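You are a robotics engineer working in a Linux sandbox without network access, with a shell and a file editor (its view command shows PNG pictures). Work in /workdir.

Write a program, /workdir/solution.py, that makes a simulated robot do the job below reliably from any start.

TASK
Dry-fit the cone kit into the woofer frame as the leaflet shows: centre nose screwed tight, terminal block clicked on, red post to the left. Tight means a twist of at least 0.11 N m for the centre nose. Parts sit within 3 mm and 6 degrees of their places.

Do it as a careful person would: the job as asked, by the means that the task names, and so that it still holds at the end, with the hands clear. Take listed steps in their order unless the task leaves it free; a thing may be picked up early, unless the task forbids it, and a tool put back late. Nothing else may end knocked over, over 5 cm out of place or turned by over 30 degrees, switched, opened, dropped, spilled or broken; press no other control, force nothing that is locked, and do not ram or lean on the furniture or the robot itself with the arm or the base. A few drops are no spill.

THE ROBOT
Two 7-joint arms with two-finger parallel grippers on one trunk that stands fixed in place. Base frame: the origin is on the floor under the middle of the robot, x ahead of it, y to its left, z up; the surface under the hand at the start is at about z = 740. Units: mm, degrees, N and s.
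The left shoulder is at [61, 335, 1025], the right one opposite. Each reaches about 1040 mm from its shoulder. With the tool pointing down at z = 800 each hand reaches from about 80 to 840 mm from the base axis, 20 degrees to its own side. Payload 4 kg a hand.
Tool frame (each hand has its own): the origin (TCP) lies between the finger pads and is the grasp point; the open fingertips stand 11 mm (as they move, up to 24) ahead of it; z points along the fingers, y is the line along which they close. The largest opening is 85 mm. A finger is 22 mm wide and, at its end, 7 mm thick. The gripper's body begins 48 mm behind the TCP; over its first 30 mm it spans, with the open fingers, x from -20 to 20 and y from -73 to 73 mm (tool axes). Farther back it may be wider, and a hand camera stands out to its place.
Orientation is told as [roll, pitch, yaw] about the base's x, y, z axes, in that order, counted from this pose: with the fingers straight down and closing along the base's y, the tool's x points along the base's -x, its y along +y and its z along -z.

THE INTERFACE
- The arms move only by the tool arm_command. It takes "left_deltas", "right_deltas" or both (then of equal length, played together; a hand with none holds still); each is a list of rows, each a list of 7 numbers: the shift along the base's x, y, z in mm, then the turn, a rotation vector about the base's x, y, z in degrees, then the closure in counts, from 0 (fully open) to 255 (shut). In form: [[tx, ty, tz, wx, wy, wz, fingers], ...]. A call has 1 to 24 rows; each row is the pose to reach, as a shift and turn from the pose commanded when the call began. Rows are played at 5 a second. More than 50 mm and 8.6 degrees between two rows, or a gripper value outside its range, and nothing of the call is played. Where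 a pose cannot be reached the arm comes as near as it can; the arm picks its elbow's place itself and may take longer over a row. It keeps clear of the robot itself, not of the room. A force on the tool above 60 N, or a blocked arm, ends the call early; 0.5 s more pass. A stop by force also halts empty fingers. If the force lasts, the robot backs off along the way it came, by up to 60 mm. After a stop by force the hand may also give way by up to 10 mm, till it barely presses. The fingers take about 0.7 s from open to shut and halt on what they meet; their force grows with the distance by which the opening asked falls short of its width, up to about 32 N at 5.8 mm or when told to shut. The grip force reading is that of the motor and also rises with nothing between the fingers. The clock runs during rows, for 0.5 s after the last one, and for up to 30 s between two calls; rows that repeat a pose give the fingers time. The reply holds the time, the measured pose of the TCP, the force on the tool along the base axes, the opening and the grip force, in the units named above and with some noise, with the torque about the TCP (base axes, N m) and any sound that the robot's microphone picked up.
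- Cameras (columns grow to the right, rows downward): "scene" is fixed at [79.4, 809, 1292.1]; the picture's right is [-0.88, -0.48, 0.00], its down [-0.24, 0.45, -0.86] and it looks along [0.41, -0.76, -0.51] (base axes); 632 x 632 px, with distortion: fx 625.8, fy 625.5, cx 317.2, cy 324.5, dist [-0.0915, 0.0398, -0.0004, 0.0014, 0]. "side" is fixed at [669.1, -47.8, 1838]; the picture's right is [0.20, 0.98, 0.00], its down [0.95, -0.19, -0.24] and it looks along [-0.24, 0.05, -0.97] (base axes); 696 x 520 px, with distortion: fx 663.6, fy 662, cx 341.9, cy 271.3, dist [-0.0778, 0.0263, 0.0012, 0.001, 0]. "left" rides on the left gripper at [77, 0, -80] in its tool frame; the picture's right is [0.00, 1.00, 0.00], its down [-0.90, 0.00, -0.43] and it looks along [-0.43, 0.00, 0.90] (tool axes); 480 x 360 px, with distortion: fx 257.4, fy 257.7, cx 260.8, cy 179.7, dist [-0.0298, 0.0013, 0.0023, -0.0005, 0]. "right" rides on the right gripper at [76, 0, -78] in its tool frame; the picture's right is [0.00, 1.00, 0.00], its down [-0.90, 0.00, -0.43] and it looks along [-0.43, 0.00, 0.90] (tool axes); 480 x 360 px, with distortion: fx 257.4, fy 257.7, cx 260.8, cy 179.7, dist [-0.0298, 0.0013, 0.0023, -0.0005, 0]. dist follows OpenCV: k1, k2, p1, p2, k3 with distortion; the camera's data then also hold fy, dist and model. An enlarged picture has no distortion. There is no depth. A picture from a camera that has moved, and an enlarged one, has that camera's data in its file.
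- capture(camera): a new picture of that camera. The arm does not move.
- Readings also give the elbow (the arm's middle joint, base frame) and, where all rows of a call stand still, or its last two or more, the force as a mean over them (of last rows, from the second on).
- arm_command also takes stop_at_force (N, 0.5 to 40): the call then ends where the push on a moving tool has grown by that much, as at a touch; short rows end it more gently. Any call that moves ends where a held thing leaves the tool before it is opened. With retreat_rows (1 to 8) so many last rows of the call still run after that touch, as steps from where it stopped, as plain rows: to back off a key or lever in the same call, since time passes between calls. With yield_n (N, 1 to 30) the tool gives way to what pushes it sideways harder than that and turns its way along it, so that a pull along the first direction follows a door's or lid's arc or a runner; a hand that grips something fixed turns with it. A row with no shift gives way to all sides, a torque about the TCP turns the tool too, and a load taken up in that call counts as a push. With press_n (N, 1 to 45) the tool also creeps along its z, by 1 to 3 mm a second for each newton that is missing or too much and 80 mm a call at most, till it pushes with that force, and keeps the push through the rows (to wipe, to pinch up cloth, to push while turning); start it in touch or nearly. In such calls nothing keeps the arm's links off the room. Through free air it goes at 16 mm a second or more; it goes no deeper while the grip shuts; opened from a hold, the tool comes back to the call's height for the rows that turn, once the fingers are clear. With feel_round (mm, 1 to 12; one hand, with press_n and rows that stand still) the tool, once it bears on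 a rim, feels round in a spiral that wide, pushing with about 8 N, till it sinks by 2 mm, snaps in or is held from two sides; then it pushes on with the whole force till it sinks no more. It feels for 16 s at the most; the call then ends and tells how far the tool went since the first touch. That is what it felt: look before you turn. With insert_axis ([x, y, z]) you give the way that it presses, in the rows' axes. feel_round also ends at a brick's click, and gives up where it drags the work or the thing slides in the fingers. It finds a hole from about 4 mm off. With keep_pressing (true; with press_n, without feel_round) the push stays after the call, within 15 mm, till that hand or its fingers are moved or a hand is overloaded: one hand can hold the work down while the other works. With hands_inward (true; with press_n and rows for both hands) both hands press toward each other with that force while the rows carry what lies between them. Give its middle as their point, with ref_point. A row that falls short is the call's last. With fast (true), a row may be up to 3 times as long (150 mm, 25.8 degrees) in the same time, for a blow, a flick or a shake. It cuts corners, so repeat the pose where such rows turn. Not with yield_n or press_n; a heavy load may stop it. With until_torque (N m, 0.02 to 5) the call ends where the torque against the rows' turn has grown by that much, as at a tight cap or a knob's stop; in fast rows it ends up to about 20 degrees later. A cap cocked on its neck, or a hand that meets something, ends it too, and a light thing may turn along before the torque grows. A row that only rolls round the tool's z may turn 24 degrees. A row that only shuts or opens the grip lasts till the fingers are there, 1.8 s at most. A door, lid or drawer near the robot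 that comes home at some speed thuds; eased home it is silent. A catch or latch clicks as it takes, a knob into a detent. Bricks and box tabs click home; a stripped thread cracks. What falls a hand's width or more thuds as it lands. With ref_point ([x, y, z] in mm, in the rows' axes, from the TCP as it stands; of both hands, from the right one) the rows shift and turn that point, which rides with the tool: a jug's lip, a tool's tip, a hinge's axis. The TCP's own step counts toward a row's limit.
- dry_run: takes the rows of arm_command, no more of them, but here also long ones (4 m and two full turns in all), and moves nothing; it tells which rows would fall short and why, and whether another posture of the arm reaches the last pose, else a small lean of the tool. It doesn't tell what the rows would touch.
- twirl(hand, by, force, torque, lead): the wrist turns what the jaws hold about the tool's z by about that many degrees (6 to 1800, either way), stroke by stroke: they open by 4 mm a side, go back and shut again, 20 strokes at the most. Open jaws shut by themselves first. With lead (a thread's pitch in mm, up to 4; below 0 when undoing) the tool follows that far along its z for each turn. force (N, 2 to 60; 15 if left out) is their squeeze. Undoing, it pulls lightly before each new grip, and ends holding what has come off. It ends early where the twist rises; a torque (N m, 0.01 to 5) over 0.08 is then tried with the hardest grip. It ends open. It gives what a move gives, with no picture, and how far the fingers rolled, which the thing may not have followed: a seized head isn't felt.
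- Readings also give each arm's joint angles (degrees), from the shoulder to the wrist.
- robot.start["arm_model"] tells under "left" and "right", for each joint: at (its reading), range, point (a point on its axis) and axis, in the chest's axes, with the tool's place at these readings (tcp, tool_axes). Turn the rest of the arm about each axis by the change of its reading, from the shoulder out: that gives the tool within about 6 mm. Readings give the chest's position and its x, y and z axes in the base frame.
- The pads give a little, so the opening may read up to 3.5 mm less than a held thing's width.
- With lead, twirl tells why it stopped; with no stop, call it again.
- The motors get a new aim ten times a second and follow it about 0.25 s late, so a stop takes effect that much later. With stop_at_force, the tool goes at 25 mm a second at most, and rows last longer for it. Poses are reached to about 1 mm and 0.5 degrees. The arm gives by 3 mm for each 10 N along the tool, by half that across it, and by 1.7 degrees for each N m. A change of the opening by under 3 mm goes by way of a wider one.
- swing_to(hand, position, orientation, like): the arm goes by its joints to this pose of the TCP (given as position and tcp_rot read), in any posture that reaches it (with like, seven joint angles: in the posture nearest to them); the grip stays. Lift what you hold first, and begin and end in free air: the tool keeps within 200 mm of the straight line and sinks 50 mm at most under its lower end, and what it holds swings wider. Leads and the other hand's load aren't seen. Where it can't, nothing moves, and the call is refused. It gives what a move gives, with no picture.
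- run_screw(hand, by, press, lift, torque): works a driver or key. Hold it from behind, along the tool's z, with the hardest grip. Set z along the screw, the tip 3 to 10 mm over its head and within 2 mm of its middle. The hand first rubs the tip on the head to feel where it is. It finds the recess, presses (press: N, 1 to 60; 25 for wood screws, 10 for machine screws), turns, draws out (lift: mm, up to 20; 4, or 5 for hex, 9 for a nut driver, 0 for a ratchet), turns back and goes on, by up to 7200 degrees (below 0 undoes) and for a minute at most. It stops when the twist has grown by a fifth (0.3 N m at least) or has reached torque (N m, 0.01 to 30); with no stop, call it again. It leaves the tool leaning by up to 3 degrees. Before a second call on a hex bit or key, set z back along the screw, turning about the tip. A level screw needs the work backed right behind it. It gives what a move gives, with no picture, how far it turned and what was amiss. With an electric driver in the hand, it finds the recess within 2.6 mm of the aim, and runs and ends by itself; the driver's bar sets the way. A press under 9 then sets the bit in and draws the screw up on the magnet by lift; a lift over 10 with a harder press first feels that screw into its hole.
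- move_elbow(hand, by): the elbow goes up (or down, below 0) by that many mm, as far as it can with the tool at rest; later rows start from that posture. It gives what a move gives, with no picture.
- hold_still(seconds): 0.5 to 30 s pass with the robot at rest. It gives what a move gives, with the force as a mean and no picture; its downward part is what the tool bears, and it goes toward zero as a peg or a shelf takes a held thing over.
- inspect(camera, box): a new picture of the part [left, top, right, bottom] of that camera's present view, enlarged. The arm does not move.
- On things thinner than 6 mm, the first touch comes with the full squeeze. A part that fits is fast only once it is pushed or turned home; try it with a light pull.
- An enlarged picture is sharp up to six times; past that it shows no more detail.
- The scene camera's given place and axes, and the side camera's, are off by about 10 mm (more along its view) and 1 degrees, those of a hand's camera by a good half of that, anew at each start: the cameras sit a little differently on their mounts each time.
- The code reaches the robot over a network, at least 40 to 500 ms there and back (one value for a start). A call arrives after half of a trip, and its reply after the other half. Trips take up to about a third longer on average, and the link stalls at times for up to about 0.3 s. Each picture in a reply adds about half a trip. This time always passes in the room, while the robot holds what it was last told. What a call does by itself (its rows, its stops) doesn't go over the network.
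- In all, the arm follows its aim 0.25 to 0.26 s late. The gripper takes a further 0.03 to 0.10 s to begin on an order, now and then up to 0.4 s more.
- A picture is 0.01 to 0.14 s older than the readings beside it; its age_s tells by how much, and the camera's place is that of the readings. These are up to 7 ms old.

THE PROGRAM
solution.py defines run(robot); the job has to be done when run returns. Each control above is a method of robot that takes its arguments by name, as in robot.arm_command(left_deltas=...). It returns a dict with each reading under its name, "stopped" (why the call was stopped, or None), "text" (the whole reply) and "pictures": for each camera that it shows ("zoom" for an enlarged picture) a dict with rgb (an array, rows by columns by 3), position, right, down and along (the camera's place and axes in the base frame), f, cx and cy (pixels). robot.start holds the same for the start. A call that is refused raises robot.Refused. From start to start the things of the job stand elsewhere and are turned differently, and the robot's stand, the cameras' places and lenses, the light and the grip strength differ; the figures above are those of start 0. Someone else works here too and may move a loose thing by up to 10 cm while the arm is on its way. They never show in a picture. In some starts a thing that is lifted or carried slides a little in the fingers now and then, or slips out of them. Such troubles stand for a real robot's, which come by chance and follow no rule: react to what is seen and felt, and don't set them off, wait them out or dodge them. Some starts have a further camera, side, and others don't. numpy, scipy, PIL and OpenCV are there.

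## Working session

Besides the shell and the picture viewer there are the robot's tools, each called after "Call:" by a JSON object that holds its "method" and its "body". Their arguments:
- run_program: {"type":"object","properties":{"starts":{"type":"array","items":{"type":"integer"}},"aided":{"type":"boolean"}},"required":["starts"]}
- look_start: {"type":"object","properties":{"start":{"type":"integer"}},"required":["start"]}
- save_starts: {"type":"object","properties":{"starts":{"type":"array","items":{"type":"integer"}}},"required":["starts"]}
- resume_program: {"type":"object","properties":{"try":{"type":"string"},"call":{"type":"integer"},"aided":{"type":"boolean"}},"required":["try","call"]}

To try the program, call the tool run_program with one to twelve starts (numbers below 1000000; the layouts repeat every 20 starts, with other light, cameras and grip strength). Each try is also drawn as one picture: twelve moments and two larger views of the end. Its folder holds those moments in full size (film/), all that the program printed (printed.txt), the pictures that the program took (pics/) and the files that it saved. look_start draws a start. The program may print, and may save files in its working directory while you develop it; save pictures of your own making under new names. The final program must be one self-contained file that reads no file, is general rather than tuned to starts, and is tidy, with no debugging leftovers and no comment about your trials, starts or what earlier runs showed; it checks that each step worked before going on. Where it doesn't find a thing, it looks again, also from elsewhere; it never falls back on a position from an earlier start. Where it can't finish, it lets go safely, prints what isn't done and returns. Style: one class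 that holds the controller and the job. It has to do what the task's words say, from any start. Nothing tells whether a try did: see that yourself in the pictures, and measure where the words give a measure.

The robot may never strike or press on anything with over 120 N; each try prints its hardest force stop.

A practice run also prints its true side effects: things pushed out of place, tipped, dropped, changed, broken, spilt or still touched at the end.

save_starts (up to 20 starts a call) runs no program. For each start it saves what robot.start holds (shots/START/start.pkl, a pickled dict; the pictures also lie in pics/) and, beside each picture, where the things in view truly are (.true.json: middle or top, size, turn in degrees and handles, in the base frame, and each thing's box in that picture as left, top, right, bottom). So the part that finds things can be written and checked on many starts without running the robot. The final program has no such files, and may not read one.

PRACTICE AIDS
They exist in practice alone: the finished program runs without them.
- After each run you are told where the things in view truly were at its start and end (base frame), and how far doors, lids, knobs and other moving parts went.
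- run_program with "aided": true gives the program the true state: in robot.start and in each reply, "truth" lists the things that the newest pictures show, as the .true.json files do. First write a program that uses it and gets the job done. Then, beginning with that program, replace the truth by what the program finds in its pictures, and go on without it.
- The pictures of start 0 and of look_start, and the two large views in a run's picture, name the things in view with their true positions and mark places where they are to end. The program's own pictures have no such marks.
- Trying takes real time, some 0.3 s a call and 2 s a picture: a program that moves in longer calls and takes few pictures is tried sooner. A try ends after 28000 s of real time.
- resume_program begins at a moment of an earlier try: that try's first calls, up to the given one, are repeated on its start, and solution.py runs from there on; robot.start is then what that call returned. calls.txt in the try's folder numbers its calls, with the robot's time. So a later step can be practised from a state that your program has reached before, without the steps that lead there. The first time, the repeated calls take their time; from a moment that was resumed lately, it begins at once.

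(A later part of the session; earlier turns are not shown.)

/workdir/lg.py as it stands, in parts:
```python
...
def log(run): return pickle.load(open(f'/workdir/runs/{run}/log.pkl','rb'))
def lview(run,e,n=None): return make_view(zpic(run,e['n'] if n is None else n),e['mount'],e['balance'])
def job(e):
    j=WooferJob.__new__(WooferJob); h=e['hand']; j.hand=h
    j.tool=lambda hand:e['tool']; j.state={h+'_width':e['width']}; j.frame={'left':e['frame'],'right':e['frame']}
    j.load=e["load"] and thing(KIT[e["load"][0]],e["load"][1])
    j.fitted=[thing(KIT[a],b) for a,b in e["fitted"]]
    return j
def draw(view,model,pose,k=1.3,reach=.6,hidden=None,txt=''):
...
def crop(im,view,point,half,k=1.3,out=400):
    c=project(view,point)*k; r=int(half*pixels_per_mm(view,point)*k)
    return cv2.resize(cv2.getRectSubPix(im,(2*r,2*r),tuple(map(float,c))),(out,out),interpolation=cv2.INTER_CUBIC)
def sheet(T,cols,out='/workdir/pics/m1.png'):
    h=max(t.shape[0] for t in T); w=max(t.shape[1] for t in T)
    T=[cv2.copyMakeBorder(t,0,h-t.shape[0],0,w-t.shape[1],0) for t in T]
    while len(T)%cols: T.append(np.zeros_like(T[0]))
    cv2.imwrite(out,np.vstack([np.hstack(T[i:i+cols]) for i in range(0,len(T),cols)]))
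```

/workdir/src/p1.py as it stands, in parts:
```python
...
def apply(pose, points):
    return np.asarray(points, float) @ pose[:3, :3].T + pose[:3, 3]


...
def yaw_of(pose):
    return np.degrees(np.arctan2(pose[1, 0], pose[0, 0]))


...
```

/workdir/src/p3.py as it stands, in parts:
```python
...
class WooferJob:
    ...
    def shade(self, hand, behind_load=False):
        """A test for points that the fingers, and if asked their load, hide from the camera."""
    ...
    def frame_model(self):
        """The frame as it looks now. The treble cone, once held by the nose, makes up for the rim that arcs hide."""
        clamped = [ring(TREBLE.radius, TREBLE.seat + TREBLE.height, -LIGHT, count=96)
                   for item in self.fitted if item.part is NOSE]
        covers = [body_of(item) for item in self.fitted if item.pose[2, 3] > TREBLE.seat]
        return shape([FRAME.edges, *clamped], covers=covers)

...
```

Call:
{"method": "run_program", "body": {"starts": [42,65,48,57,51,55]}}

```text
start 42: the program ran to its end; ended at 683 s after 306 calls; force stops 0; side effects: none; picture: runs/026_start42/film.png
truly, at the start (base frame, mm): voice coil middle [402.0, 173.0, 769.0], turned 53.0 degrees; spider ring middle [420.0, 269.0, 746.0], turned -99.0 degrees; woofer cone middle [613.0, 302.0, 755.0], turned -43.0 degrees; treble cone middle [549.0, -131.0, 750.0], turned -160.0 degrees; gasket arc middle [418.0, -334.0, 745.0], turned 95.0 degrees; gasket arc middle [672.0, -322.0, 745.0], turned -169.0 degrees; gasket arc middle [415.0, 19.0, 745.0], turned 83.0 degrees; gasket arc middle [465.0, -185.0, 745.0], turned -76.0 degrees; centre nose middle [731.0, -136.0, 760.0], turned -140.0 degrees; terminal block middle [677.0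, -113.0, 750.0], turned 132.0 degrees; woofer frame middle [566.0, 60.0, 782.0], turned -90.0 degrees
truly, at the end (base frame, mm): voice coil middle [580.0, 61.0, 781.0], turned 52.0 degrees; spider ring middle [580.0, 60.0, 782.0], turned -99.0 degrees; woofer cone middle [579.0, 61.0, 803.0], turned -43.0 degrees; treble cone middle [580.0, 60.0, 814.0], turned -161.0 degrees; gasket arc middle [518.0, 60.0, 820.0], turned 90.0 degrees; gasket arc middle [580.0, -1.0, 820.0], turned 180.0 degrees; gasket arc middle [580.0, 122.0, 820.0], turned -1.0 degrees; gasket arc middle [642.0, 60.0, 820.0], turned -90.0 degrees; centre nose middle [580.0, 60.0, 833.0], turned 174.0 degrees; terminal block middle [484.0, 61.0, 822.0], turned -90.0 degrees; bezel ring middle [460.0, 620.0, 755.0], turned -90.0 degrees; round grille middle [560.0, 620.0, 744.0], turned -90.0 degrees; torn driver middle [660.0, 620.0, 754.0], turned -90.0 degrees; driver middle [540.0, 720.0, 754.0], turned -90.0 degrees
 [-0.2, 0.4, 0.0, 74.6] 13.4 
   lip [1.5, 0.9, 0.0, 76.8] [-1.2, 0.7, 0.8] True   eased [0.7, 0.3, 0.0, 77.8] [0.4, -0.1, -1.0]
   check gasket q0.91 [-0.2  0.5] -0.0 True frame q0.80 [-0.1 -0.3] -0.3 #45
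   => (True, True) 523.6 [] [-420.  140.]
gasket arc left t 542.6 at [ 472. -183.  786.  104.    0.    0.] grip [ 0.  0. 29. 90.  0.  0.] room 132 look q0.97 [ 1.  -1.8] #46
   squeeze 3.0 13.1 7.7   squeeze 7.5 13.2 22.5   hand 13.2 q1.00 [ 0.  -0.6] -0.7 [] #47
   frame q0.63 [-0.  -0.9] -0.0 yaw 90 #48
   probe [0. 0.] [-0.1, 0.1, 0.1, 75.2] 13.2 
   lip [1.0, 0.7, -0.0, 75.9] [-0.9, -0.6, -0.2] True   eased [0.1, 0.1, 0.1, 76.1] [-0.1, 0.0, 0.3]
   check gasket q0.72 [0.4 0.2] 0.7 True frame q0.79 [0.3 0.5] -0.3 #49
   => (True, True) 568.7 [] [-420.  140.]
gasket arc left t 577.2 at [407.  18. 786.  83.  -0.  -0.] grip [  0.   0.  29. -90.   0.   0.] room 15 look q1.00 [-0.3  0.4] #50
   squeeze 3.0 13.2 7.4   squeeze 7.5 13.2 20.1   hand 13.2 q0.88 [-1.2 -0.3] 0.1 [] #51
   frame q0.76 [-0.4 -0.2] -0.3 yaw 0 #52
   probe [0. 0.] [0.2, 0.0, 0.2, 75.2] 13.2 
   lip [1.8, -0.6, 0.3, 75.8] [0.2, -0.9, -0.4] True   eased [1.2, 0.3, 0.3, 75.8] [0.5, -0.8, -0.5]
   check gasket q0.93 [0.7 0.3] -0.5 True frame q0.82 [0.3 0.3] -0.2 #53
   => (True, True) 608.7 [] [-420.  140.]
terminal block right t 622.8 at [ 677. -112.  796. -138.    0.   -0.] grip [ 0.  0. 28.  0.  0.  0.] room 36 look q0.00 [0. 0.] #54
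   => MISSED 625.1 [] [-420.  140.]
   search terminal block [ 677. -112.  740.] [(array([697., -22.]), -150, 0, 0.86)] #55
terminal block right t 642.8 at [ 698.  -22.  796. -150.    0.   -0.] grip [ 0.  0. 28.  0.  0.  0.] room 7 look q0.98 [-0.3 -1. ] #56
   squeeze 3.0 31.8 6.7   squeeze 7.5 31.8 19.7   hand 31.8 q0.95 [1.3 1.4] -0.5 [] #57
   frame q0.93 [0.4 1.5] 0.2 yaw 0 #58
   probe [0. 0.] [0.5, 0.4, 0.1, 71.4] 31.8 snap
   press 71.4 snap
   OFF right 674.5 [-0.1 -0.5 -3.7  0.2  0.   0. ] [30.9, 51.7, -14.3, 43.2, 11.2, 86.0, 49.5]
   check termin q0.73 [-0.2 -0.2] 0.1 True frame q0.79 [ 0.1 -1. ] -0.2 #59
   => (True, True) 674.5 [] [-420.  140.]
   check gasket q0.84 [0.6 1.2] 0.6 True frame q0.75 [-0.1  0. ] -0.2 #60
   check gasket q0.98 [0.3 0.6] 0.1 True frame q0.75 [-0.1  0. ] -0.2 #60
   check gasket q0.91 [ 0.6 -1. ] -0.1 True frame q0.75 [-0.1  0. ] -0.2 #60
   check gasket q0.81 [-0.   0.1] -0.6 True frame q0.75 [-0.1  0. ] -0.2 #60
   check termin q0.73 [-0.3 -0.1] 0.2 True frame q0.75 [-0.1  0. ] -0.2 #60
The woofer is dry-fitted.

start 65: the program ran to its end; ended at 684 s after 304 calls; force stops 0; side effects: none; picture: runs/026_start65/film.png
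truly, at the start (base frame, mm): voice coil middle [411.0, 412.0, 769.0], turned 47.0 degrees; spider ring middle [295.0, 251.0, 746.0], turned 11.0 degrees; woofer cone middle [454.0, 220.0, 755.0], turned 166.0 degrees; treble cone middle [501.0, -117.0, 750.0], turned -17.0 degrees; gasket arc middle [423.0, -190.0, 745.0], turned 100.0 degrees; gasket arc middle [318.0, -203.0, 745.0], turned -138.0 degrees; gasket arc middle [260.0, -3.0, 745.0], turned -117.0 degrees; gasket arc middle [630.0, -233.0, 745.0], turned 180.0 degrees; centre nose middle [365.0, -313.0, 760.0], turned -88.0 degrees; terminal block middle [511.0, -328.0, 750.0], turned 96.0 degrees; woofer frame middle [416.0, 10.0, 782.0], turned -90.0 degrees; leaflet middle [758.0, 25.0, 873.0], turned -91.0 degrees; torn driver middle [510.0, 570.0, 754.0], turned -90.0 degrees; round grille middle [410.0, 570.0, 744.0], turned -90.0 degrees
truly, at the end (base frame, mm): voice coil middle [429.0, 10.0, 781.0], turned 48.0 degrees; spider ring middle [431.0, 10.0, 782.0], turned 11.0 degrees; woofer cone middle [429.0, 10.0, 803.0], turned 165.0 degrees; treble cone middle [430.0, 10.0, 814.0], turned -16.0 degrees; gasket arc middle [368.0, 10.0, 820.0], turned 90.0 degrees; gasket arc middle [431.0, -52.0, 820.0], turned -180.0 degrees; gasket arc middle [430.0, 71.0, 820.0], turned -1.0 degrees; gasket arc middle [490.0, 10.0, 820.0], turned -91.0 degrees; centre nose middle [430.0, 10.0, 833.0], turned -96.0 degrees; terminal block middle [334.0, 10.0, 822.0], turned -91.0 degrees; round grille middle [410.0, 570.0, 744.0], turned -90.0 degrees; bezel ring middle [310.0, 570.0, 755.0], turned -90.0 degrees; torn driver middle [510.0, 570.0, 754.0], turned -90.0 degrees; driver middle [390.0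, 670.0, 754.0], turned -90.0 degrees
rue) 508.3 [] [-392.  146.]
gasket arc right t 517.5 at [ 413. -192.  786. -259.    0.    0.] grip [  0.   0.  29. -90.   0.   0.] room 71 look q0.95 [-0.4  0.6] #42
   squeeze 3.0 13.4 13.0   squeeze 7.5 13.4 27.4   hand 13.4 q0.96 [0.5 2.8] -1.0 [] #43
   frame q0.82 [0.1 0.7] 0.3 yaw -270 #44
   probe [0. 0.] [-0.2, 0.6, -0.1, 75.1] 13.4 
   lip [1.8, -0.3, -0.1, 76.0] [0.5, -0.1, 0.9] True   eased [0.5, -0.5, -0.1, 75.6] [0.3, 0.2, 1.0]
   check gasket q0.77 [-0.1 -1.2] -0.9 True frame q0.96 [-0.  -0.4] 0.3 #45
   => (True, True) 550.6 [] [-392.  146.]
gasket arc right t 561.9 at [ 629. -240.  786. -180.   -0.    0.] grip [  0.   0.  29. -90.   0.   0.] room 54 look q0.86 [-0.2 -1.6] #46
   squeeze 3.0 13.7 14.5   squeeze 7.5 13.7 36.5   hand 13.7 q0.94 [0.8 0.7] -1.5 [] #47
   frame q0.75 [ 0.8 -0.5] -0.2 yaw -90 #48
   probe [0. 0.] [-0.9, 0.7, 0.1, 74.9] 13.7 
   lip [-0.3, 2.0, 0.1, 75.3] [-0.3, -0.5, -0.3] True   eased [-1.2, 0.5, 0.1, 76.5] [-0.2, 0.9, -0.7]
   check gasket q0.92 [-1.1  0.4] -1.0 True frame q0.93 [-0.4  0.3] 0.1 #49
   => (True, True) 592.8 [] [-392.  146.]
gasket arc right t 601.4 at [ 257.  -20.  786. -129.   -0.    0.] grip [  -2.  -15.   29. -102.    0.    0.] room 25 look q0.98 [1.8 0.3] #50
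   squeeze 3.0 13.1 12.0   squeeze 7.5 13.1 26.8   hand 13.1 q1.00 [1.8 1.2] -1.0 [] #51
   frame q0.67 [-0.1  0.7] -0.1 yaw -12 #52
   probe [0. 0.] [0.2, -0.2, 0.3, 75.0] 13.1 
   lip [1.1, -0.8, 0.3, 75.8] [-0.7, 0.1, -0.4] True   eased [-0.3, -0.3, 0.3, 75.9] [-0.5, 0.0, -1.0]
   check gasket q0.68 [-0.4 -0.3] -0.8 True frame q0.93 [ 0.1 -0.3] 0.1 #53
   => (True, True) 632.7 [] [-392.  146.]
terminal block right t 641.6 at [ 509. -329.  796. -174.   -0.   -0.] grip [ 0.  0. 28.  0.  0.  0.] room 179 look q0.98 [ 0.3 -0.6] #54
   squeeze 3.0 31.9 8.8   squeeze 7.5 31.9 27.8   hand 31.9 q0.88 [2.3 1.1] -1.2 [] #55
   frame q1.00 [-0.1  0.7] -0.0 yaw 0 #56
   probe [0. 0.] [0.0, 0.1, 0.2, 72.2] 31.9 
   press 70.8 snap
   check termin q0.71 [-0.1 -0.2] -0.3 True frame q1.00 [-0.1 -1.1] -0.1 #57
   => (True, True) 675.1 [] [-392.  146.]
   check gasket q0.99 [0.6 1.4] 0.7 True frame q1.00 [ 0.  -0.1] -0.2 #58
   check gasket q0.92 [-0.   0.6] 0.4 True frame q1.00 [ 0.  -0.1] -0.2 #58
   check gasket q0.90 [-1.1  0.7] -0.9 True frame q1.00 [ 0.  -0.1] -0.2 #58
   check gasket q0.65 [-0.2 -0.2] -0.5 True frame q1.00 [ 0.  -0.1] -0.2 #58
   check termin q0.71 [-0.  -0.2] -0.4 True frame q1.00 [ 0.  -0.1] -0.2 #58
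The woofer is dry-fitted.

start 48: the program ran to its end; ended at 750 s after 335 calls; force stops 0; side effects: none; picture: runs/026_start48/film.png
truly, at the start (base frame, mm): voice coil middle [549.0, 216.0, 769.0], turned -137.0 degrees; spider ring middle [311.0, 337.0, 746.0], turned 2.0 degrees; woofer cone middle [475.0, 370.0, 755.0], turned -158.0 degrees; treble cone middle [577.0, -20.0, 750.0], turned 116.0 degrees; gasket arc middle [277.0, 121.0, 745.0], turned -107.0 degrees; gasket arc middle [413.0, -399.0, 745.0], turned -79.0 degrees; gasket arc middle [471.0, -85.0, 745.0], turned 160.0 degrees; gasket arc middle [314.0, -120.0, 745.0], turned 70.0 degrees; centre nose middle [527.0, -217.0, 760.0], turned -19.0 degrees; terminal block middle [393.0, -238.0, 750.0], turned 86.0 degrees; woofer frame middle [416.0, 60.0, 782.0], turned -90.0 degrees; leaflet middle [759.0, 13.0, 873.0], turned -93.0 degrees; torn driver middle [510.0, 620.0, 754.0], turned -90.0 degrees; round grille middle [410.0, 620.0, 744.0], turned -90.0 degrees; bezel ring middle [310.0, 620.0, 755.0], turned -90.0 degrees
truly, at the end (base frame, mm): voice coil middle [430.0, 61.0, 781.0], turned -130.0 degrees; spider ring middle [430.0, 60.0, 782.0], turned -7.0 degrees; woofer cone middle [430.0, 60.0, 803.0], turned -162.0 degrees; treble cone middle [429.0, 60.0, 814.0], turned 117.0 degrees; gasket arc middle [431.0, 121.0, 820.0], turned -1.0 degrees; gasket arc middle [492.0, 60.0, 820.0], turned -90.0 degrees; gasket arc middle [429.0, -2.0, 820.0], turned 179.0 degrees; gasket arc middle [368.0, 61.0, 820.0], turned 90.0 degrees; centre nose middle [430.0, 60.0, 833.0], turned -16.0 degrees; terminal block middle [334.0, 62.0, 822.0],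 turned -91.0 degrees; round grille middle [410.0, 620.0, 744.0], turned -90.0 degrees; bezel ring middle [310.0, 620.0, 755.0], turned -90.0 degrees; torn driver middle [510.0, 620.0, 754.0], turned -90.0 degrees; driver middle [390.0, 720.0, 754.0], turned -90.0 degrees; woofer frame middle [416.0, 61.0, 782.0], turned -91.0 degrees
0.66 [-0.5 -0.1] 0.0 yaw -270 #46
   probe [0. 0.] [0.3, 0.6, 0.1, 75.1] 13.0 
   lip [1.9, 1.3, 0.1, 75.9] [-0.5, -1.0, -0.8] True   eased [1.2, 0.6, 0.1, 75.8] [-0.3, -0.2, 0.8]
   check gasket q0.85 [1.1 1.5] 0.8 True frame q0.81 [ 0.3 -0.3] -0.7 #47
   => (True, True) 592.2 [] [-340.  151.]
gasket arc right t 605.5 at [ 305. -117.  786. -110.   -0.    0.] grip [ 0.  0. 29. 90.  0.  0.] room 50 look q0.98 [ 1.5 -0.1] #48
   squeeze 3.0 13.2 14.7   squeeze 7.5 12.9 38.0   hand 12.9 q1.00 [-2.9 -0.3] -2.5 [] #49
   frame q0.77 [ 0.4 -0.1] 0.4 yaw -91 #50
   probe [0. 0.] [0.4, -0.5, -0.0, 79.0] 12.9 
   probe [-0.8  0.8] [-0.3, 0.8, -0.0, 75.6] 12.9 
   lip [0.2, 0.7, -0.0, 77.0] [0.2, 0.8, -0.3] True   eased [-0.9, -0.1, -0.0, 75.8] [0.5, 0.6, -0.5]
   check gasket q0.85 [-0.2  1.2] 1.3 True frame q0.76 [-0.3  0.1] -0.8 #51
   => (True, True) 635.3 [] [-340.  151.]
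gasket arc left t 649.5 at [285. 131. 786.  85.  -0.  -0.] grip [ -2.  15.  29. 102.   0.   0.] room 22 look q0.93 [0.9 1.1] #52
   squeeze 3.0 12.9 14.6   squeeze 7.5 12.9 39.1   hand 12.9 q0.96 [-2.9 -0. ] -1.2 [] #53
   frame q0.75 [ 0.1 -0.3] -0.0 yaw 191 #54
   probe [0. 0.] [-0.1, -0.6, -0.1, 74.7] 12.9 
   lip [1.2, -1.5, -0.2, 76.2] [-0.1, -0.3, -0.5] True   eased [0.7, -0.4, -0.1, 77.1] [-0.1, -0.4, 0.7]
   check gasket q0.65 [-0.7 -0.3] 0.0 True frame q0.79 [0.1 0.2] -0.7 #55
   => (True, True) 680.9 [] [-343.  151.]
terminal block right t 697.2 at [ 392. -236.  796.   -4.   -0.   -0.] grip [   0.    0.   28. -180.    0.    0.] room 165 look q0.96 [1.7 0. ] #56
   squeeze 3.0 32.1 12.4   squeeze 7.5 32.1 39.3   hand 32.1 q0.88 [-0.1 -0.1] -0.0 [] #57
   frame q0.97 [-0.2 -0.3] -0.2 yaw -181 #58
   probe [0. 0.] [0.5, 0.2, -0.1, 72.3] 32.1 
   press 71.3 snap
   check termin q0.62 [0.5 2.5] -1.4 True frame q0.81 [-0.1  0.6] 0.6 #59
   => (True, True) 731.8 [] [-352.  151.]
   check gasket q0.86 [ 0.2 -2.3] -2.1 True frame q0.82 [0.1 0.1] 1.6 #60
   check gasket q0.85 [ 1.2 -1.5] -1.5 True frame q0.82 [0.1 0.1] 1.6 #60
   check gasket q0.80 [ 0.1 -2.8] -2.0 True frame q0.82 [0.1 0.1] 1.6 #60
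   check gasket q0.82 [-0.4 -3.4] -2.4 True frame q0.82 [0.1 0.1] 1.6 #60
   check termin q0.37 [0.4 2.7] -2.6 True frame q0.82 [0.1 0.1] 1.6 #60
   check gasket q0.78 [-0.1  1.1] 1.3 True frame q0.76 [ 0.1 -0.2] -0.9 #61
   check gasket q0.62 [-0.3 -0.5] 0.2 True frame q0.76 [ 0.1 -0.2] -0.9 #61
   check termin q0.74 [ 0.5 -0.1] -0.0 True frame q0.76 [ 0.1 -0.2] -0.9 #61
The woofer is dry-fitted.

start 57: the program ran to its end; ended at 658 s after 290 calls; force stops 0; side effects: none; picture: runs/026_start57/film.png
truly, at the start (base frame, mm): voice coil middle [289.0, -109.0, 769.0], turned -52.0 degrees; spider ring middle [388.0, 221.0, 746.0], turned 55.0 degrees; woofer cone middle [565.0, 161.0, 755.0], turned -45.0 degrees; treble cone middle [638.0, -78.0, 750.0], turned -25.0 degrees; gasket arc middle [356.0, -437.0, 745.0], turned 142.0 degrees; gasket arc middle [412.0, -176.0, 745.0], turned -9.0 degrees; gasket arc middle [304.0, -203.0, 745.0], turned -83.0 degrees; gasket arc middle [643.0, -484.0, 745.0], turned -41.0 degrees; centre nose middle [596.0, -168.0, 760.0], turned -41.0 degrees; terminal block middle [576.0, -318.0, 750.0], turned -135.0 degrees; woofer frame middle [466.0, -40.0, 782.0], turned -90.0 degrees; leaflet middle [819.0, 22.0, 873.0], turned -90.0 degrees
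truly, at the end (base frame, mm): voice coil middle [480.0, -40.0, 781.0], turned -53.0 degrees; spider ring middle [481.0, -41.0, 782.0], turned 54.0 degrees; woofer cone middle [479.0, -40.0, 803.0], turned -45.0 degrees; treble cone middle [481.0, -40.0, 814.0], turned -23.0 degrees; gasket arc middle [480.0, -102.0, 820.0], turned 180.0 degrees; gasket arc middle [418.0, -40.0, 820.0], turned 90.0 degrees; gasket arc middle [541.0, -40.0, 820.0], turned -91.0 degrees; gasket arc middle [481.0, 21.0, 820.0], turned 0.0 degrees; centre nose middle [480.0, -40.0, 833.0], turned -35.0 degrees; terminal block middle [384.0, -40.0, 822.0], turned -90.0 degrees; bezel ring middle [360.0, 520.0, 755.0], turned -90.0 degrees; round grille middle [460.0, 520.0, 744.0], turned -90.0 degrees; torn driver middle [560.0, 520.0, 754.0], turned -90.0 degrees; driver middle [440.0, 620.0, 754.0], turned -90.0 degrees
grip [ 0.  0. 29. 90.  0.  0.] room 138 look q0.97 [-1.3 -0.9] #42
   squeeze 3.0 13.4 14.0   squeeze 7.5 13.4 40.1   hand 13.4 q1.00 [0.3 0.7] 0.4 [] #43
   frame q0.57 [ 0.7 -0.7] 0.0 yaw -180 #44
   probe [0. 0.] [-0.4, 0.3, 0.1, 75.1] 13.4 
   lip [0.3, 0.8, 0.0, 76.4] [-0.4, -1.4, -0.4] True   eased [-0.3, 0.3, 0.1, 76.7] [0.7, 0.2, 0.1]
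   check gasket q1.00 [-0.2 -0.4] 0.0 True frame q0.82 [-0.7  0.5] 0.0 #45
   => (True, True) 531.8 [] [-394.  153.]
gasket arc right t 540.8 at [ 312. -202.  786.  -83.    0.    0.] grip [  0.   0.  29. -90.   0.   0.] room 32 look q1.00 [ 1.  -0.7] #46
   squeeze 3.0 13.2 19.4   squeeze 7.5 13.2 39.7   hand 13.2 q1.00 [0. 1.] -1.4 [] #47
   frame q0.64 [ 0.7 -0.5] -0.3 yaw -90 #48
   probe [0. 0.] [-0.4, 0.2, -0.2, 74.8] 13.2 
   lip [-0.1, -0.3, -0.2, 75.7] [0.4, 0.1, 0.0] True   eased [-0.9, -0.3, -0.2, 77.0] [0.7, -0.3, -0.1]
   check gasket q0.85 [-0.8 -0.2] -1.3 True frame q0.93 [-0.4  0.4] 0.0 #49
   => (True, True) 571.3 [] [-394.  153.]
gasket arc right t 580.8 at [ 384. -170.  786. -165.    0.    0.] grip [ -6.  28.  29. 114.   0.   0.] room 26 look q1.00 [ 0.1 -1.2] #50
   squeeze 3.0 12.9 14.8   squeeze 7.5 12.9 37.8   hand 12.9 q0.97 [-0.7 -0.4] 1.0 [] #51
   frame q0.87 [0.4 0. ] -0.0 yaw -66 #52
   probe [0. 0.] [0.1, -0.1, 0.2, 75.1] 12.9 
   lip [1.4, -0.1, -0.0, 76.2] [-0.6, -0.4, -0.2] True   eased [1.1, 0.1, 0.4, 76.2] [1.5, -0.3, 0.3]
   check gasket q0.80 [1.3 0.8] 0.7 True frame q0.85 [-0.3  0. ] -0.0 #53
   => (True, True) 610.5 [] [-394.  153.]
terminal block right t 618.7 at [ 577. -318.  796.  -45.   -0.    0.] grip [ 0.  0. 28.  0.  0.  0.] room 127 look q1.00 [ 0.8 -0.7] #54
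   squeeze 3.0 31.8 15.3   squeeze 7.5 31.8 38.0   hand 31.8 q1.00 [ 0.9 -0.3] 0.2 [] #55
   frame q0.97 [-0.5  0.4] 0.0 yaw 0 #56
   probe [0. 0.] [0.1, 0.2, 0.1, 71.5] 31.8 snap
   press 71.4 snap
   check termin q0.78 [-1.2  1. ] -2.5 True frame q0.74 [ 0.6 -0.2] 0.2 #57
   => (True, True) 646.5 [] [-424.  153.]
   check gasket q0.93 [ 0.2 -0.4] -0.4 True frame q0.75 [-0.   0.3] 0.3 #58
   check gasket q0.65 [-0.1 -0.9] -0.3 True frame q0.75 [-0.   0.3] 0.3 #58
   check gasket q0.92 [-0.9 -0.3] -1.4 True frame q0.75 [-0.   0.3] 0.3 #58
   check gasket q0.93 [ 1.2 -0.4] -0.1 True frame q0.75 [-0.   0.3] 0.3 #58
   check termin q0.77 [-1.  1.] -2.5 True frame q0.75 [-0.   0.3] 0.3 #58
The woofer is dry-fitted.
   ELBOW right 652.6 [ 339.1 -299.8 1335.8] 37 [286.0, -247.7, 1369.0] [-0.1  0.1 -0.7  0.2 -0.1  0.1] None

start 51: the program ran to its end; ended at 654 s after 316 calls; force stops 0; side effects: none; picture: runs/026_start51/film.png
truly, at the start (base frame, mm): voice coil middle [412.0, 182.0, 769.0], turned -105.0 degrees; spider ring middle [339.0, 481.0, 746.0], turned 157.0 degrees; woofer cone middle [542.0, 311.0, 755.0], turned 62.0 degrees; treble cone middle [598.0, -122.0, 750.0], turned 82.0 degrees; gasket arc middle [312.0, 226.0, 745.0], turned 113.0 degrees; gasket arc middle [304.0, -159.0, 745.0], turned -89.0 degrees; gasket arc middle [477.0, -245.0, 745.0], turned -52.0 degrees; gasket arc middle [454.0, -135.0, 745.0], turned 144.0 degrees; centre nose middle [527.0, -54.0, 760.0], turned -27.0 degrees; terminal block middle [552.0, -188.0, 750.0], turned 23.0 degrees; woofer frame middle [466.0, 60.0, 782.0], turned -90.0 degrees
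truly, at the end (base frame, mm): voice coil middle [480.0, 61.0, 781.0], turned -107.0 degrees; spider ring middle [480.0, 60.0, 782.0], turned 161.0 degrees; woofer cone middle [479.0, 60.0, 803.0], turned 65.0 degrees; treble cone middle [479.0, 60.0, 814.0], turned 84.0 degrees; gasket arc middle [418.0, 59.0, 820.0], turned 91.0 degrees; gasket arc middle [479.0, 123.0, 820.0], turned 1.0 degrees; gasket arc middle [541.0, 62.0, 820.0], turned -89.0 degrees; gasket arc middle [481.0, -2.0, 820.0], turned -178.0 degrees; centre nose middle [480.0, 60.0, 833.0], turned -23.0 degrees; terminal block middle [384.0, 58.0, 822.0], turned -89.0 degrees; bezel ring middle [360.0, 620.0, 755.0], turned -90.0 degrees; round grille middle [460.0, 620.0, 744.0], turned -90.0 degrees; torn driver middle [560.0, 620.0, 754.0], turned -90.0 degrees; driver middle [440.0, 720.0, 754.0], turned -90.0 degrees; woofer frame middle [467.0, 60.0, 782.0], turned -89.0 degrees
-0.5  0.5] 1.0 [] #43
   frame q0.84 [0.1 0.8] 0.3 yaw 1 #44
   probe [0. 0.] [-0.8, 0.3, 0.0, 74.9] 13.5 
   lip [0.9, 1.2, 0.0, 76.5] [-1.1, 0.6, -0.8] False   eased [-0.3, 0.8, 0.0, 76.8] [0.5, -0.3, 0.2]
   ELBOW right 509.2 [ 348.4 -269.1 1324.8] 34 [300.7, -225.7, 1354.7] [-0.4  1.  -0.   0.1 -0.  -0.1] None
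   check gasket q0.89 [0.7 1.2] 1.1 True frame q0.91 [-0.8 -0.5] 0.9 #45
   => (True, True) 511.2 [] [-376.  170.]
gasket arc right t 521.2 at [ 313. -159.  786.  -89.    0.    0.] grip [  0.   0.  29. -90.   0.   0.] room 119 look q1.00 [ 0.8 -0.8] #46
   squeeze 3.0 13.5 11.6   squeeze 7.5 13.5 32.5   hand 13.5 q0.98 [-1.6  1.4] -0.3 [] #47
   frame q0.73 [ 0.7 -0.2] 0.1 yaw 1 #48
   probe [0. 0.] [0.2, 0.1, -0.1, 75.1] 13.5 
   lip [1.4, -0.4, -0.1, 75.8] [0.0, -0.7, 0.2] True   eased [1.1, 0.3, -0.1, 76.1] [-0.3, -0.2, 0.3]
   check gasket q0.92 [ 0.5 -0.2] 0.0 True frame q0.88 [-0.4  0. ] 1.3 #49
   => (True, True) 552.9 [] [-376.  170.]
gasket arc left t 565.9 at [303. 223. 786. 113.   0.  -0.] grip [  0.   0.  29. -90.   0.   0.] room 70 look q0.97 [ 0.1 -0. ] #50
   squeeze 3.0 13.4 11.8   squeeze 7.5 13.4 33.1   hand 13.4 q0.96 [1.  1.8] -1.2 [] #51
   frame q0.76 [-0.5 -0.5] 0.1 yaw 92 #52
   probe [0. 0.] [0.6, 0.1, 0.0, 78.7] 13.2 
   probe [-1.2  0. ] [-1.4, -0.2, 0.0, 75.0] 13.2 
   lip [0.7, -0.6, 0.0, 76.2] [0.1, -0.1, 0.3] True   eased [-1.0, 0.3, 0.0, 76.0] [-0.2, -0.7, 0.1]
   check gasket q0.72 [-0.3 -0.6] -0.7 True frame q0.89 [0.1 0.2] 1.4 #53
   => (True, True) 600.5 [] [-376.  170.]
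terminal block right t 612.2 at [ 553. -187.  796.  -67.   -0.    0.] grip [   0.    0.   28. -180.    0.    0.] room 83 look q0.98 [ 0.6 -1. ] #54
   squeeze 3.0 32.0 10.5   squeeze 7.5 32.0 34.2   hand 32.0 q0.87 [ 0.9 -0.1] -0.6 [] #55
   frame q0.97 [-0.5 -0.1] -0.2 yaw -178 #56
   probe [0. 0.] [-0.1, 0.4, 0.3, 72.1] 32.0 
   press 70.9 snap
   check termin q0.67 [0.5 0.3] -0.3 True frame q0.83 [0.3 0.4] 1.3 #57
   => (True, True) 642.3 [] [-376.  170.]
   check gasket q0.89 [0.1 1. ] 0.5 True frame q0.83 [-0. -0.] 1.3 #58
   check gasket q1.00 [0.4 0.2] 0.4 True frame q0.83 [-0. -0.] 1.3 #58
   check gasket q0.95 [ 0.7 -0.4] -0.1 True frame q0.83 [-0. -0.] 1.3 #58
   check gasket q0.74 [-0.3 -1.4] -1.7 True frame q0.83 [-0. -0.] 1.3 #58
   check termin q0.64 [0.5 0.3] -0.4 True frame q0.83 [-0. -0.] 1.3 #58
The woofer is dry-fitted.
   ELBOW right 647.6 [ 200.7  -57.8 1313.7] 27 [220.6, -94.0, 1331.4] [ 0.  -0.8  0.5  0.  -0.1 -0.1] None

start 55: the program ran to its end; ended at 957 s after 382 calls; force stops 0; side effects: none; picture: runs/026_start55/film.png
truly, at the start (base frame, mm): voice coil middle [443.0, 105.0, 769.0], turned -135.0 degrees; spider ring middle [567.0, 84.0, 746.0], turned 145.0 degrees; woofer cone middle [493.0, 252.0, 755.0], turned 92.0 degrees; treble cone middle [614.0, -211.0, 750.0], turned -178.0 degrees; gasket arc middle [303.0, -224.0, 745.0], turned -58.0 degrees; gasket arc middle [373.0, -414.0, 745.0], turned -74.0 degrees; gasket arc middle [429.0, -288.0, 745.0], turned -167.0 degrees; gasket arc middle [578.0, -358.0, 745.0], turned -176.0 degrees; centre nose middle [423.0, -220.0, 760.0], turned 178.0 degrees; terminal block middle [597.0, -305.0, 750.0], turned 12.0 degrees; woofer frame middle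 [467.0, -90.0, 782.0], turned -90.0 degrees; leaflet middle [761.0, -140.0, 873.0], turned -91.0 degrees
truly, at the end (base frame, mm): voice coil middle [480.0, -89.0, 781.0], turned -133.0 degrees; spider ring middle [480.0, -90.0, 782.0], turned 144.0 degrees; woofer cone middle [480.0, -88.0, 803.0], turned 90.0 degrees; treble cone middle [480.0, -89.0, 814.0], turned -179.0 degrees; gasket arc middle [481.0, -27.0, 820.0], turned -2.0 degrees; gasket arc middle [542.0, -90.0, 820.0], turned -91.0 degrees; gasket arc middle [418.0, -87.0, 820.0], turned 89.0 degrees; gasket arc middle [480.0, -149.0, 820.0], turned 177.0 degrees; centre nose middle [480.0, -90.0, 833.0], turned -177.0 degrees; terminal block middle [478.0, -184.0, 750.0], turned -46.0 degrees; bezel ring middle [360.0, 470.0, 755.0], turned -90.0 degrees; round grille middle [460.0, 470.0, 744.0], turned -90.0 degrees; torn driver middle [560.0, 470.0, 754.0], turned -90.0 degrees; driver middle [440.0, 570.0, 754.0], turned -90.0 degrees; woofer frame middle [466.0, -90.0, 782.0], turned -92.0 degrees
long as the tool got
   => MISSED 762.0 [] [-545.  142.]
   search terminal block [ 478. -184.  740.] [] #65
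   search terminal block [ 479. -186.  895.] [] #66
   perched q0.26 [-97.8   0.1  72.5] 17.2 #67
   search terminal block [ 478. -184.  740.] [(array([ 478., -182.]), 45, 0, 0.91)] #68
   no way [ 467.8 -191.8  839.  -135.    38.4    0.3] stopped in row 11 (right hand): the force on the tool changed by as much as was asked; the commanded pose now lies on the row's line, as far along as the tool got
   => MISSED 812.4 [] [-545.  142.]
   ELBOW right 818.3 [ 314.9 -554.8 1269. ] 141 [235.3, -393.7, 1401.4] [-0.8  0.1 -0.4  0.1 -0.1  0.1] None
   search terminal block [ 478. -182.  740.] [] #69
   search terminal block [ 468. -191.  899.] [] #70
   perched q0.28 [-97.7   0.2  72.4] 17.3 #71
   search terminal block [ 478. -182.  740.] [(array([ 478., -182.]), 45, 0, 0.93)] #72
   no way [ 477.7 -182.1  846.6 -135.3    0.1    0.1] stopped in row 9 (right hand): the force on the tool changed by as much as was asked; the commanded pose now lies on the row's line, as far along as the tool got
   => MISSED 860.3 [] [-555.  142.]
   search terminal block [ 478. -182.  740.] [(array([ 478., -184.]), 45, 0, 0.93)] #73
   no way [ 483.9 -179.   849.2   44.6   19.9   -0.1] stopped in row 9 (left hand): the force on the tool changed by as much as was asked; the commanded pose now lies on the row's line, as far along as the tool got
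   => MISSED 883.4 [] [-555.  142.]
   search terminal block [ 478. -184.  740.] [(array([ 478., -184.]), 45, 0, 0.99)] #74
   no way [ 478.5 -184.   846.7   45.2    0.     0.1] stopped in row 9 (left hand): the force on the tool changed by as much as was asked; the commanded pose now lies on the row's line, as far along as the tool got
   => MISSED 899.5 [] [-555.  142.]
   search terminal block [ 478. -184.  740.] [] #75
   search terminal block [ 478. -184.  896.] [] #76
   perched q0.27 [-97.1   0.4  73.8] 16.8 #77
   search terminal block [ 478. -184.  740.] [(array([ 478., -182.]), 45, 0, 0.94)] #78
   no way [ 467.  -193.4  837.  -135.3   38.    -0.4] stopped in row 11 (right hand): the force on the tool changed by as much as was asked; the commanded pose now lies on the row's line, as far along as the tool got
   => MISSED 947.9 [] [-555.  142.]
Stopped: the terminal block could not be fitted. Not done: terminal block.
   ELBOW right 954.0 [ 169.3 -605.3 1322.6] 111 [139.6, -434.0, 1423.6] [ 1.2  0.6 -0.1 -0.3  0.1 -0.1] None
```

```bash
cd /workdir && sed -n '/^terminal block/,$p' runs/026_start55/printed.txt | cut -c1-200 | head -40; grep LOOSE runs/026_start55/printed.txt; cat lg.py; ls runs/026_start55/pics | sed -n '60,72p'
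```

```text
terminal block right t 621.5 at [ 597. -305.  796.  -78.   -0.    0.] grip [   0.    0.   28. -180.    0.    0.] room 36 look q0.98 [0.8 0.2] #54
   squeeze 3.0 32.0 14.1   STOP right 631.5 [ 416.9 -120.   903.3 -164.9   -0.1   -0.1] 28.5 stopped in row 14 (right hand): the held thing left the tool; the commanded pose is now the measured one th
   => MISSED 633.4 [] [-525.  142.]
   search terminal block [ 597. -305.  740.] [] #55
   search terminal block [ 418. -122.  903.] [] #56
   perched q0.28 [-91.2  -0.5  68.8] 5.5 #57
   search terminal block [ 597. -305.  740.] [(array([ 478., -183.]), 45, 0, 0.76)] #58
   no way [ 468.1 -194.3  838.  -135.3   38.3    0.1] stopped in row 11 (right hand): the force on the tool changed by as much as was asked; the commanded pose now lies on the row's line, as far along
   => MISSED 674.4 [] [-525.  142.]
   ELBOW right 680.3 [ 306.4 -544.6 1293. ] 121 [230.6, -385.5, 1405.3] [ 0.8 -0.2  0.6 -0.1  0.1  0.2] None
   search terminal block [ 478. -183.  740.] [] #59
   search terminal block [ 469. -193.  898.] [] #60
   perched q0.29 [-89.6   0.3  73.3] 4.5 #61
   search terminal block [ 478. -183.  740.] [(array([ 478., -182.]), 45, 0, 0.91)] #62
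   no way [ 478.6 -182.9  846.6 -135.5    0.    -0.1] stopped in row 9 (right hand): the force on the tool changed by as much as was asked; the commanded pose now lies on the row's line, as far along 
   => MISSED 722.5 [] [-545.  142.]
   search terminal block [ 478. -182.  740.] [(array([ 478., -184.]), 44, 0, 0.88)] #63
   no way [ 479.3 -184.9  846.8   44.1    0.1    0. ] stopped in row 10 (left hand): the force on the tool changed by as much as was asked; the commanded pose now lies on the row's line, as far along 
   => MISSED 745.2 [] [-545.  142.]
   search terminal block [ 478. -184.  740.] [(array([ 478., -184.]), 45, 0, 0.94)] #64
   no way [ 478.  -185.   846.6   44.8    0.1    0.1] stopped in row 9 (left hand): the force on the tool changed by as much as was asked; the commanded pose now lies on the row's line, as far along a
   => MISSED 762.0 [] [-545.  142.]
   search terminal block [ 478. -184.  740.] [] #65
   search terminal block [ 479. -186.  895.] [] #66
   perched q0.26 [-97.8   0.1  72.5] 17.2 #67
   search terminal block [ 478. -184.  740.] [(array([ 478., -182.]), 45, 0, 0.91)] #68
   no way [ 467.8 -191.8  839.  -135.    38.4    0.3] stopped in row 11 (right hand): the force on the tool changed by as much as was asked; the commanded pose now lies on the row's line, as far along
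   => MISSED 812.4 [] [-545.  142.]
   ELBOW right 818.3 [ 314.9 -554.8 1269. ] 141 [235.3, -393.7, 1401.4] [-0.8  0.1 -0.4  0.1 -0.1  0.1] None
   search terminal block [ 478. -182.  740.] [] #69
   search terminal block [ 468. -191.  899.] [] #70
   perched q0.28 [-97.7   0.2  72.4] 17.3 #71
   search terminal block [ 478. -182.  740.] [(array([ 478., -182.]), 45, 0, 0.93)] #72
   no way [ 477.7 -182.1  846.6 -135.3    0.1    0.1] stopped in row 9 (right hand): the force on the tool changed by as much as was asked; the commanded pose now lies on the row's line, as far along 
   => MISSED 860.3 [] [-555.  142.]
   search terminal block [ 478. -182.  740.] [(array([ 478., -184.]), 45, 0, 0.93)] #73
   no way [ 483.9 -179.   849.2   44.6   19.9   -0.1] stopped in row 9 (left hand): the force on the tool changed by as much as was asked; the commanded pose now lies on the row's line, as far along a
   => MISSED 883.4 [] [-555.  142.]
   search terminal block [ 478. -184.  740.] [(array([ 478., -184.]), 45, 0, 0.99)] #74
   no way [ 478.5 -184.   846.7   45.2    0.     0.1] stopped in row 9 (left hand): the force on the tool changed by as much as was asked; the commanded pose now lies on the row's line, as far along a
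LOOSE 75.1 [('voice ', 443, 105, 1.0), ('woofer', 493, 252, 1.0), ('treble', 614, -210, 1.0), ('gasket', 380, -412, 1.0), ('gasket', 579, -366, 1.0), ('gasket', 431, -296, 1.0), ('gasket', 309, -219, 1.0), ('termin', 597, -305, 0.99), ('spider', 567, 84, 0.99), ('centre', 422, -219, 0.89)] [ 670. -136.]
"""offline access to logged pictures: from lg import *"""
import json,glob,pickle,sys
exec(open('/workdir/src/p1.py').read()); exec(open('/workdir/src/p2.py').read()); exec(open('/workdir/src/p3.py').read())
np.set_printoptions(suppress=True,linewidth=200,precision=2)
def zooms(run): return sorted(glob.glob(f'/workdir/runs/{run}/pics/*_zoom.png'),key=lambda f:int(f.split('/')[-1].split('_')[0]))
def zpic(run,n):
    f=zooms(run)[n]; d=json.load(open(f[:-4]+'.json')); d['rgb']=cv2.imread(f)[...,::-1].copy(); return d
def log(run): return pickle.load(open(f'/workdir/runs/{run}/log.pkl','rb'))
def lview(run,e,n=None): return make_view(zpic(run,e['n'] if n is None else n),e['mount'],e['balance'])
def job(e):
    j=WooferJob.__new__(WooferJob); h=e['hand']; j.hand=h
    j.tool=lambda hand:e['tool']; j.state={h+'_width':e['width']}; j.frame={'left':e['frame'],'right':e['frame']}
    j.load=e["load"] and thing(KIT[e["load"][0]],e["load"][1])
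    j.fitted=[thing(KIT[a],b) for a,b in e["fitted"]]
    return j
def draw(view,model,pose,k=1.3,reach=.6,hidden=None,txt=''):
    im=cv2.resize(np.clip(view.image,0,255).astype(np.uint8)[...,::-1],None,fx=k,fy=k,interpolation=cv2.INTER_CUBIC).copy()
    m=match_edges(view,model,pose,reach,hidden) if model is not None else None
    if m is not None:
        u=project(view,apply(pose,m.points)); g=abs(((u-m.pixels)*m.normals).sum(1))
        for p,ok in zip(u,m.found&(g<max(.8,.35*m.scale))):
            cv2.circle(im,tuple(np.round(((p+.5)*k-.5)*16).astype(int)),14,(0,255,0) if ok else (0,0,255),-1,shift=4)
    cv2.putText(im,txt,(3,14),0,.5,(255,255,0),1)
    return im
def crop(im,view,point,half,k=1.3,out=400):
    c=project(view,point)*k; r=int(half*pixels_per_mm(view,point)*k)
    return cv2.resize(cv2.getRectSubPix(im,(2*r,2*r),tuple(map(float,c))),(out,out),interpolation=cv2.INTER_CUBIC)
def sheet(T,cols,out='/workdir/pics/m1.png'):
    h=max(t.shape[0] for t in T); w=max(t.shape[1] for t in T)
    T=[cv2.copyMakeBorder(t,0,h-t.shape[0],0,w-t.shape[1],0) for t in T]
    while len(T)%cols: T.append(np.zeros_like(T[0]))
    cv2.imwrite(out,np.vstack([np.hstack(T[i:i+cols]) for i in range(0,len(T),cols)]))
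109_zoom.png
114_zoom.json
114_zoom.png
124_zoom.json
124_zoom.png
125_zoom.json
125_zoom.png
145_zoom.json
145_zoom.png
151_zoom.json
151_zoom.png
160_zoom.json
160_zoom.png
```

View /workdir/runs/026_start55/film.png

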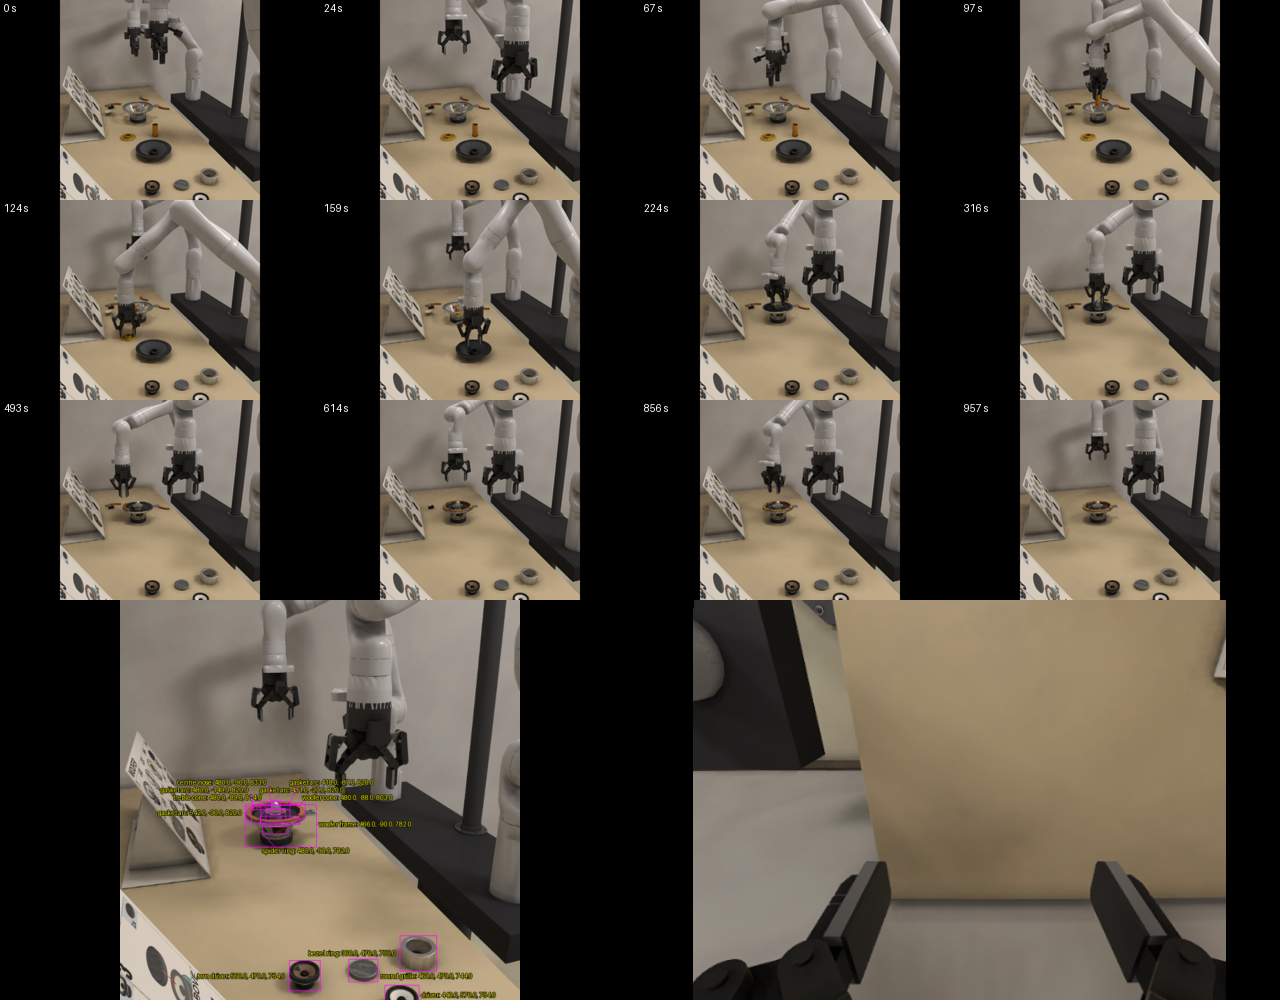

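```bash
cd /workdir && cat > e1.py <<'EOF'
from lg import *
T=[]
for run,ns in (('026_start48',(59,60,61)),('026_start57',(57,58))):
  for n in ns:
    e=[e for e in log(run) if e['n']==n][0]; j=job(e); v=lview(run,e)
    im=draw(v,j.frame_model(),e['frame'],k=2,hidden=j.shade(e['hand']),txt=f'{n} yaw {yaw_of(e["frame"]):.1f}')
    T.append(crop(im,v,apply(e['frame'],[-85,0,75]),40,k=2))
T.append(cv2.resize(im,(533,400))[:,66:466])
sheet(T,3)
EOF
python e1.py
```

```text
(no output)
```

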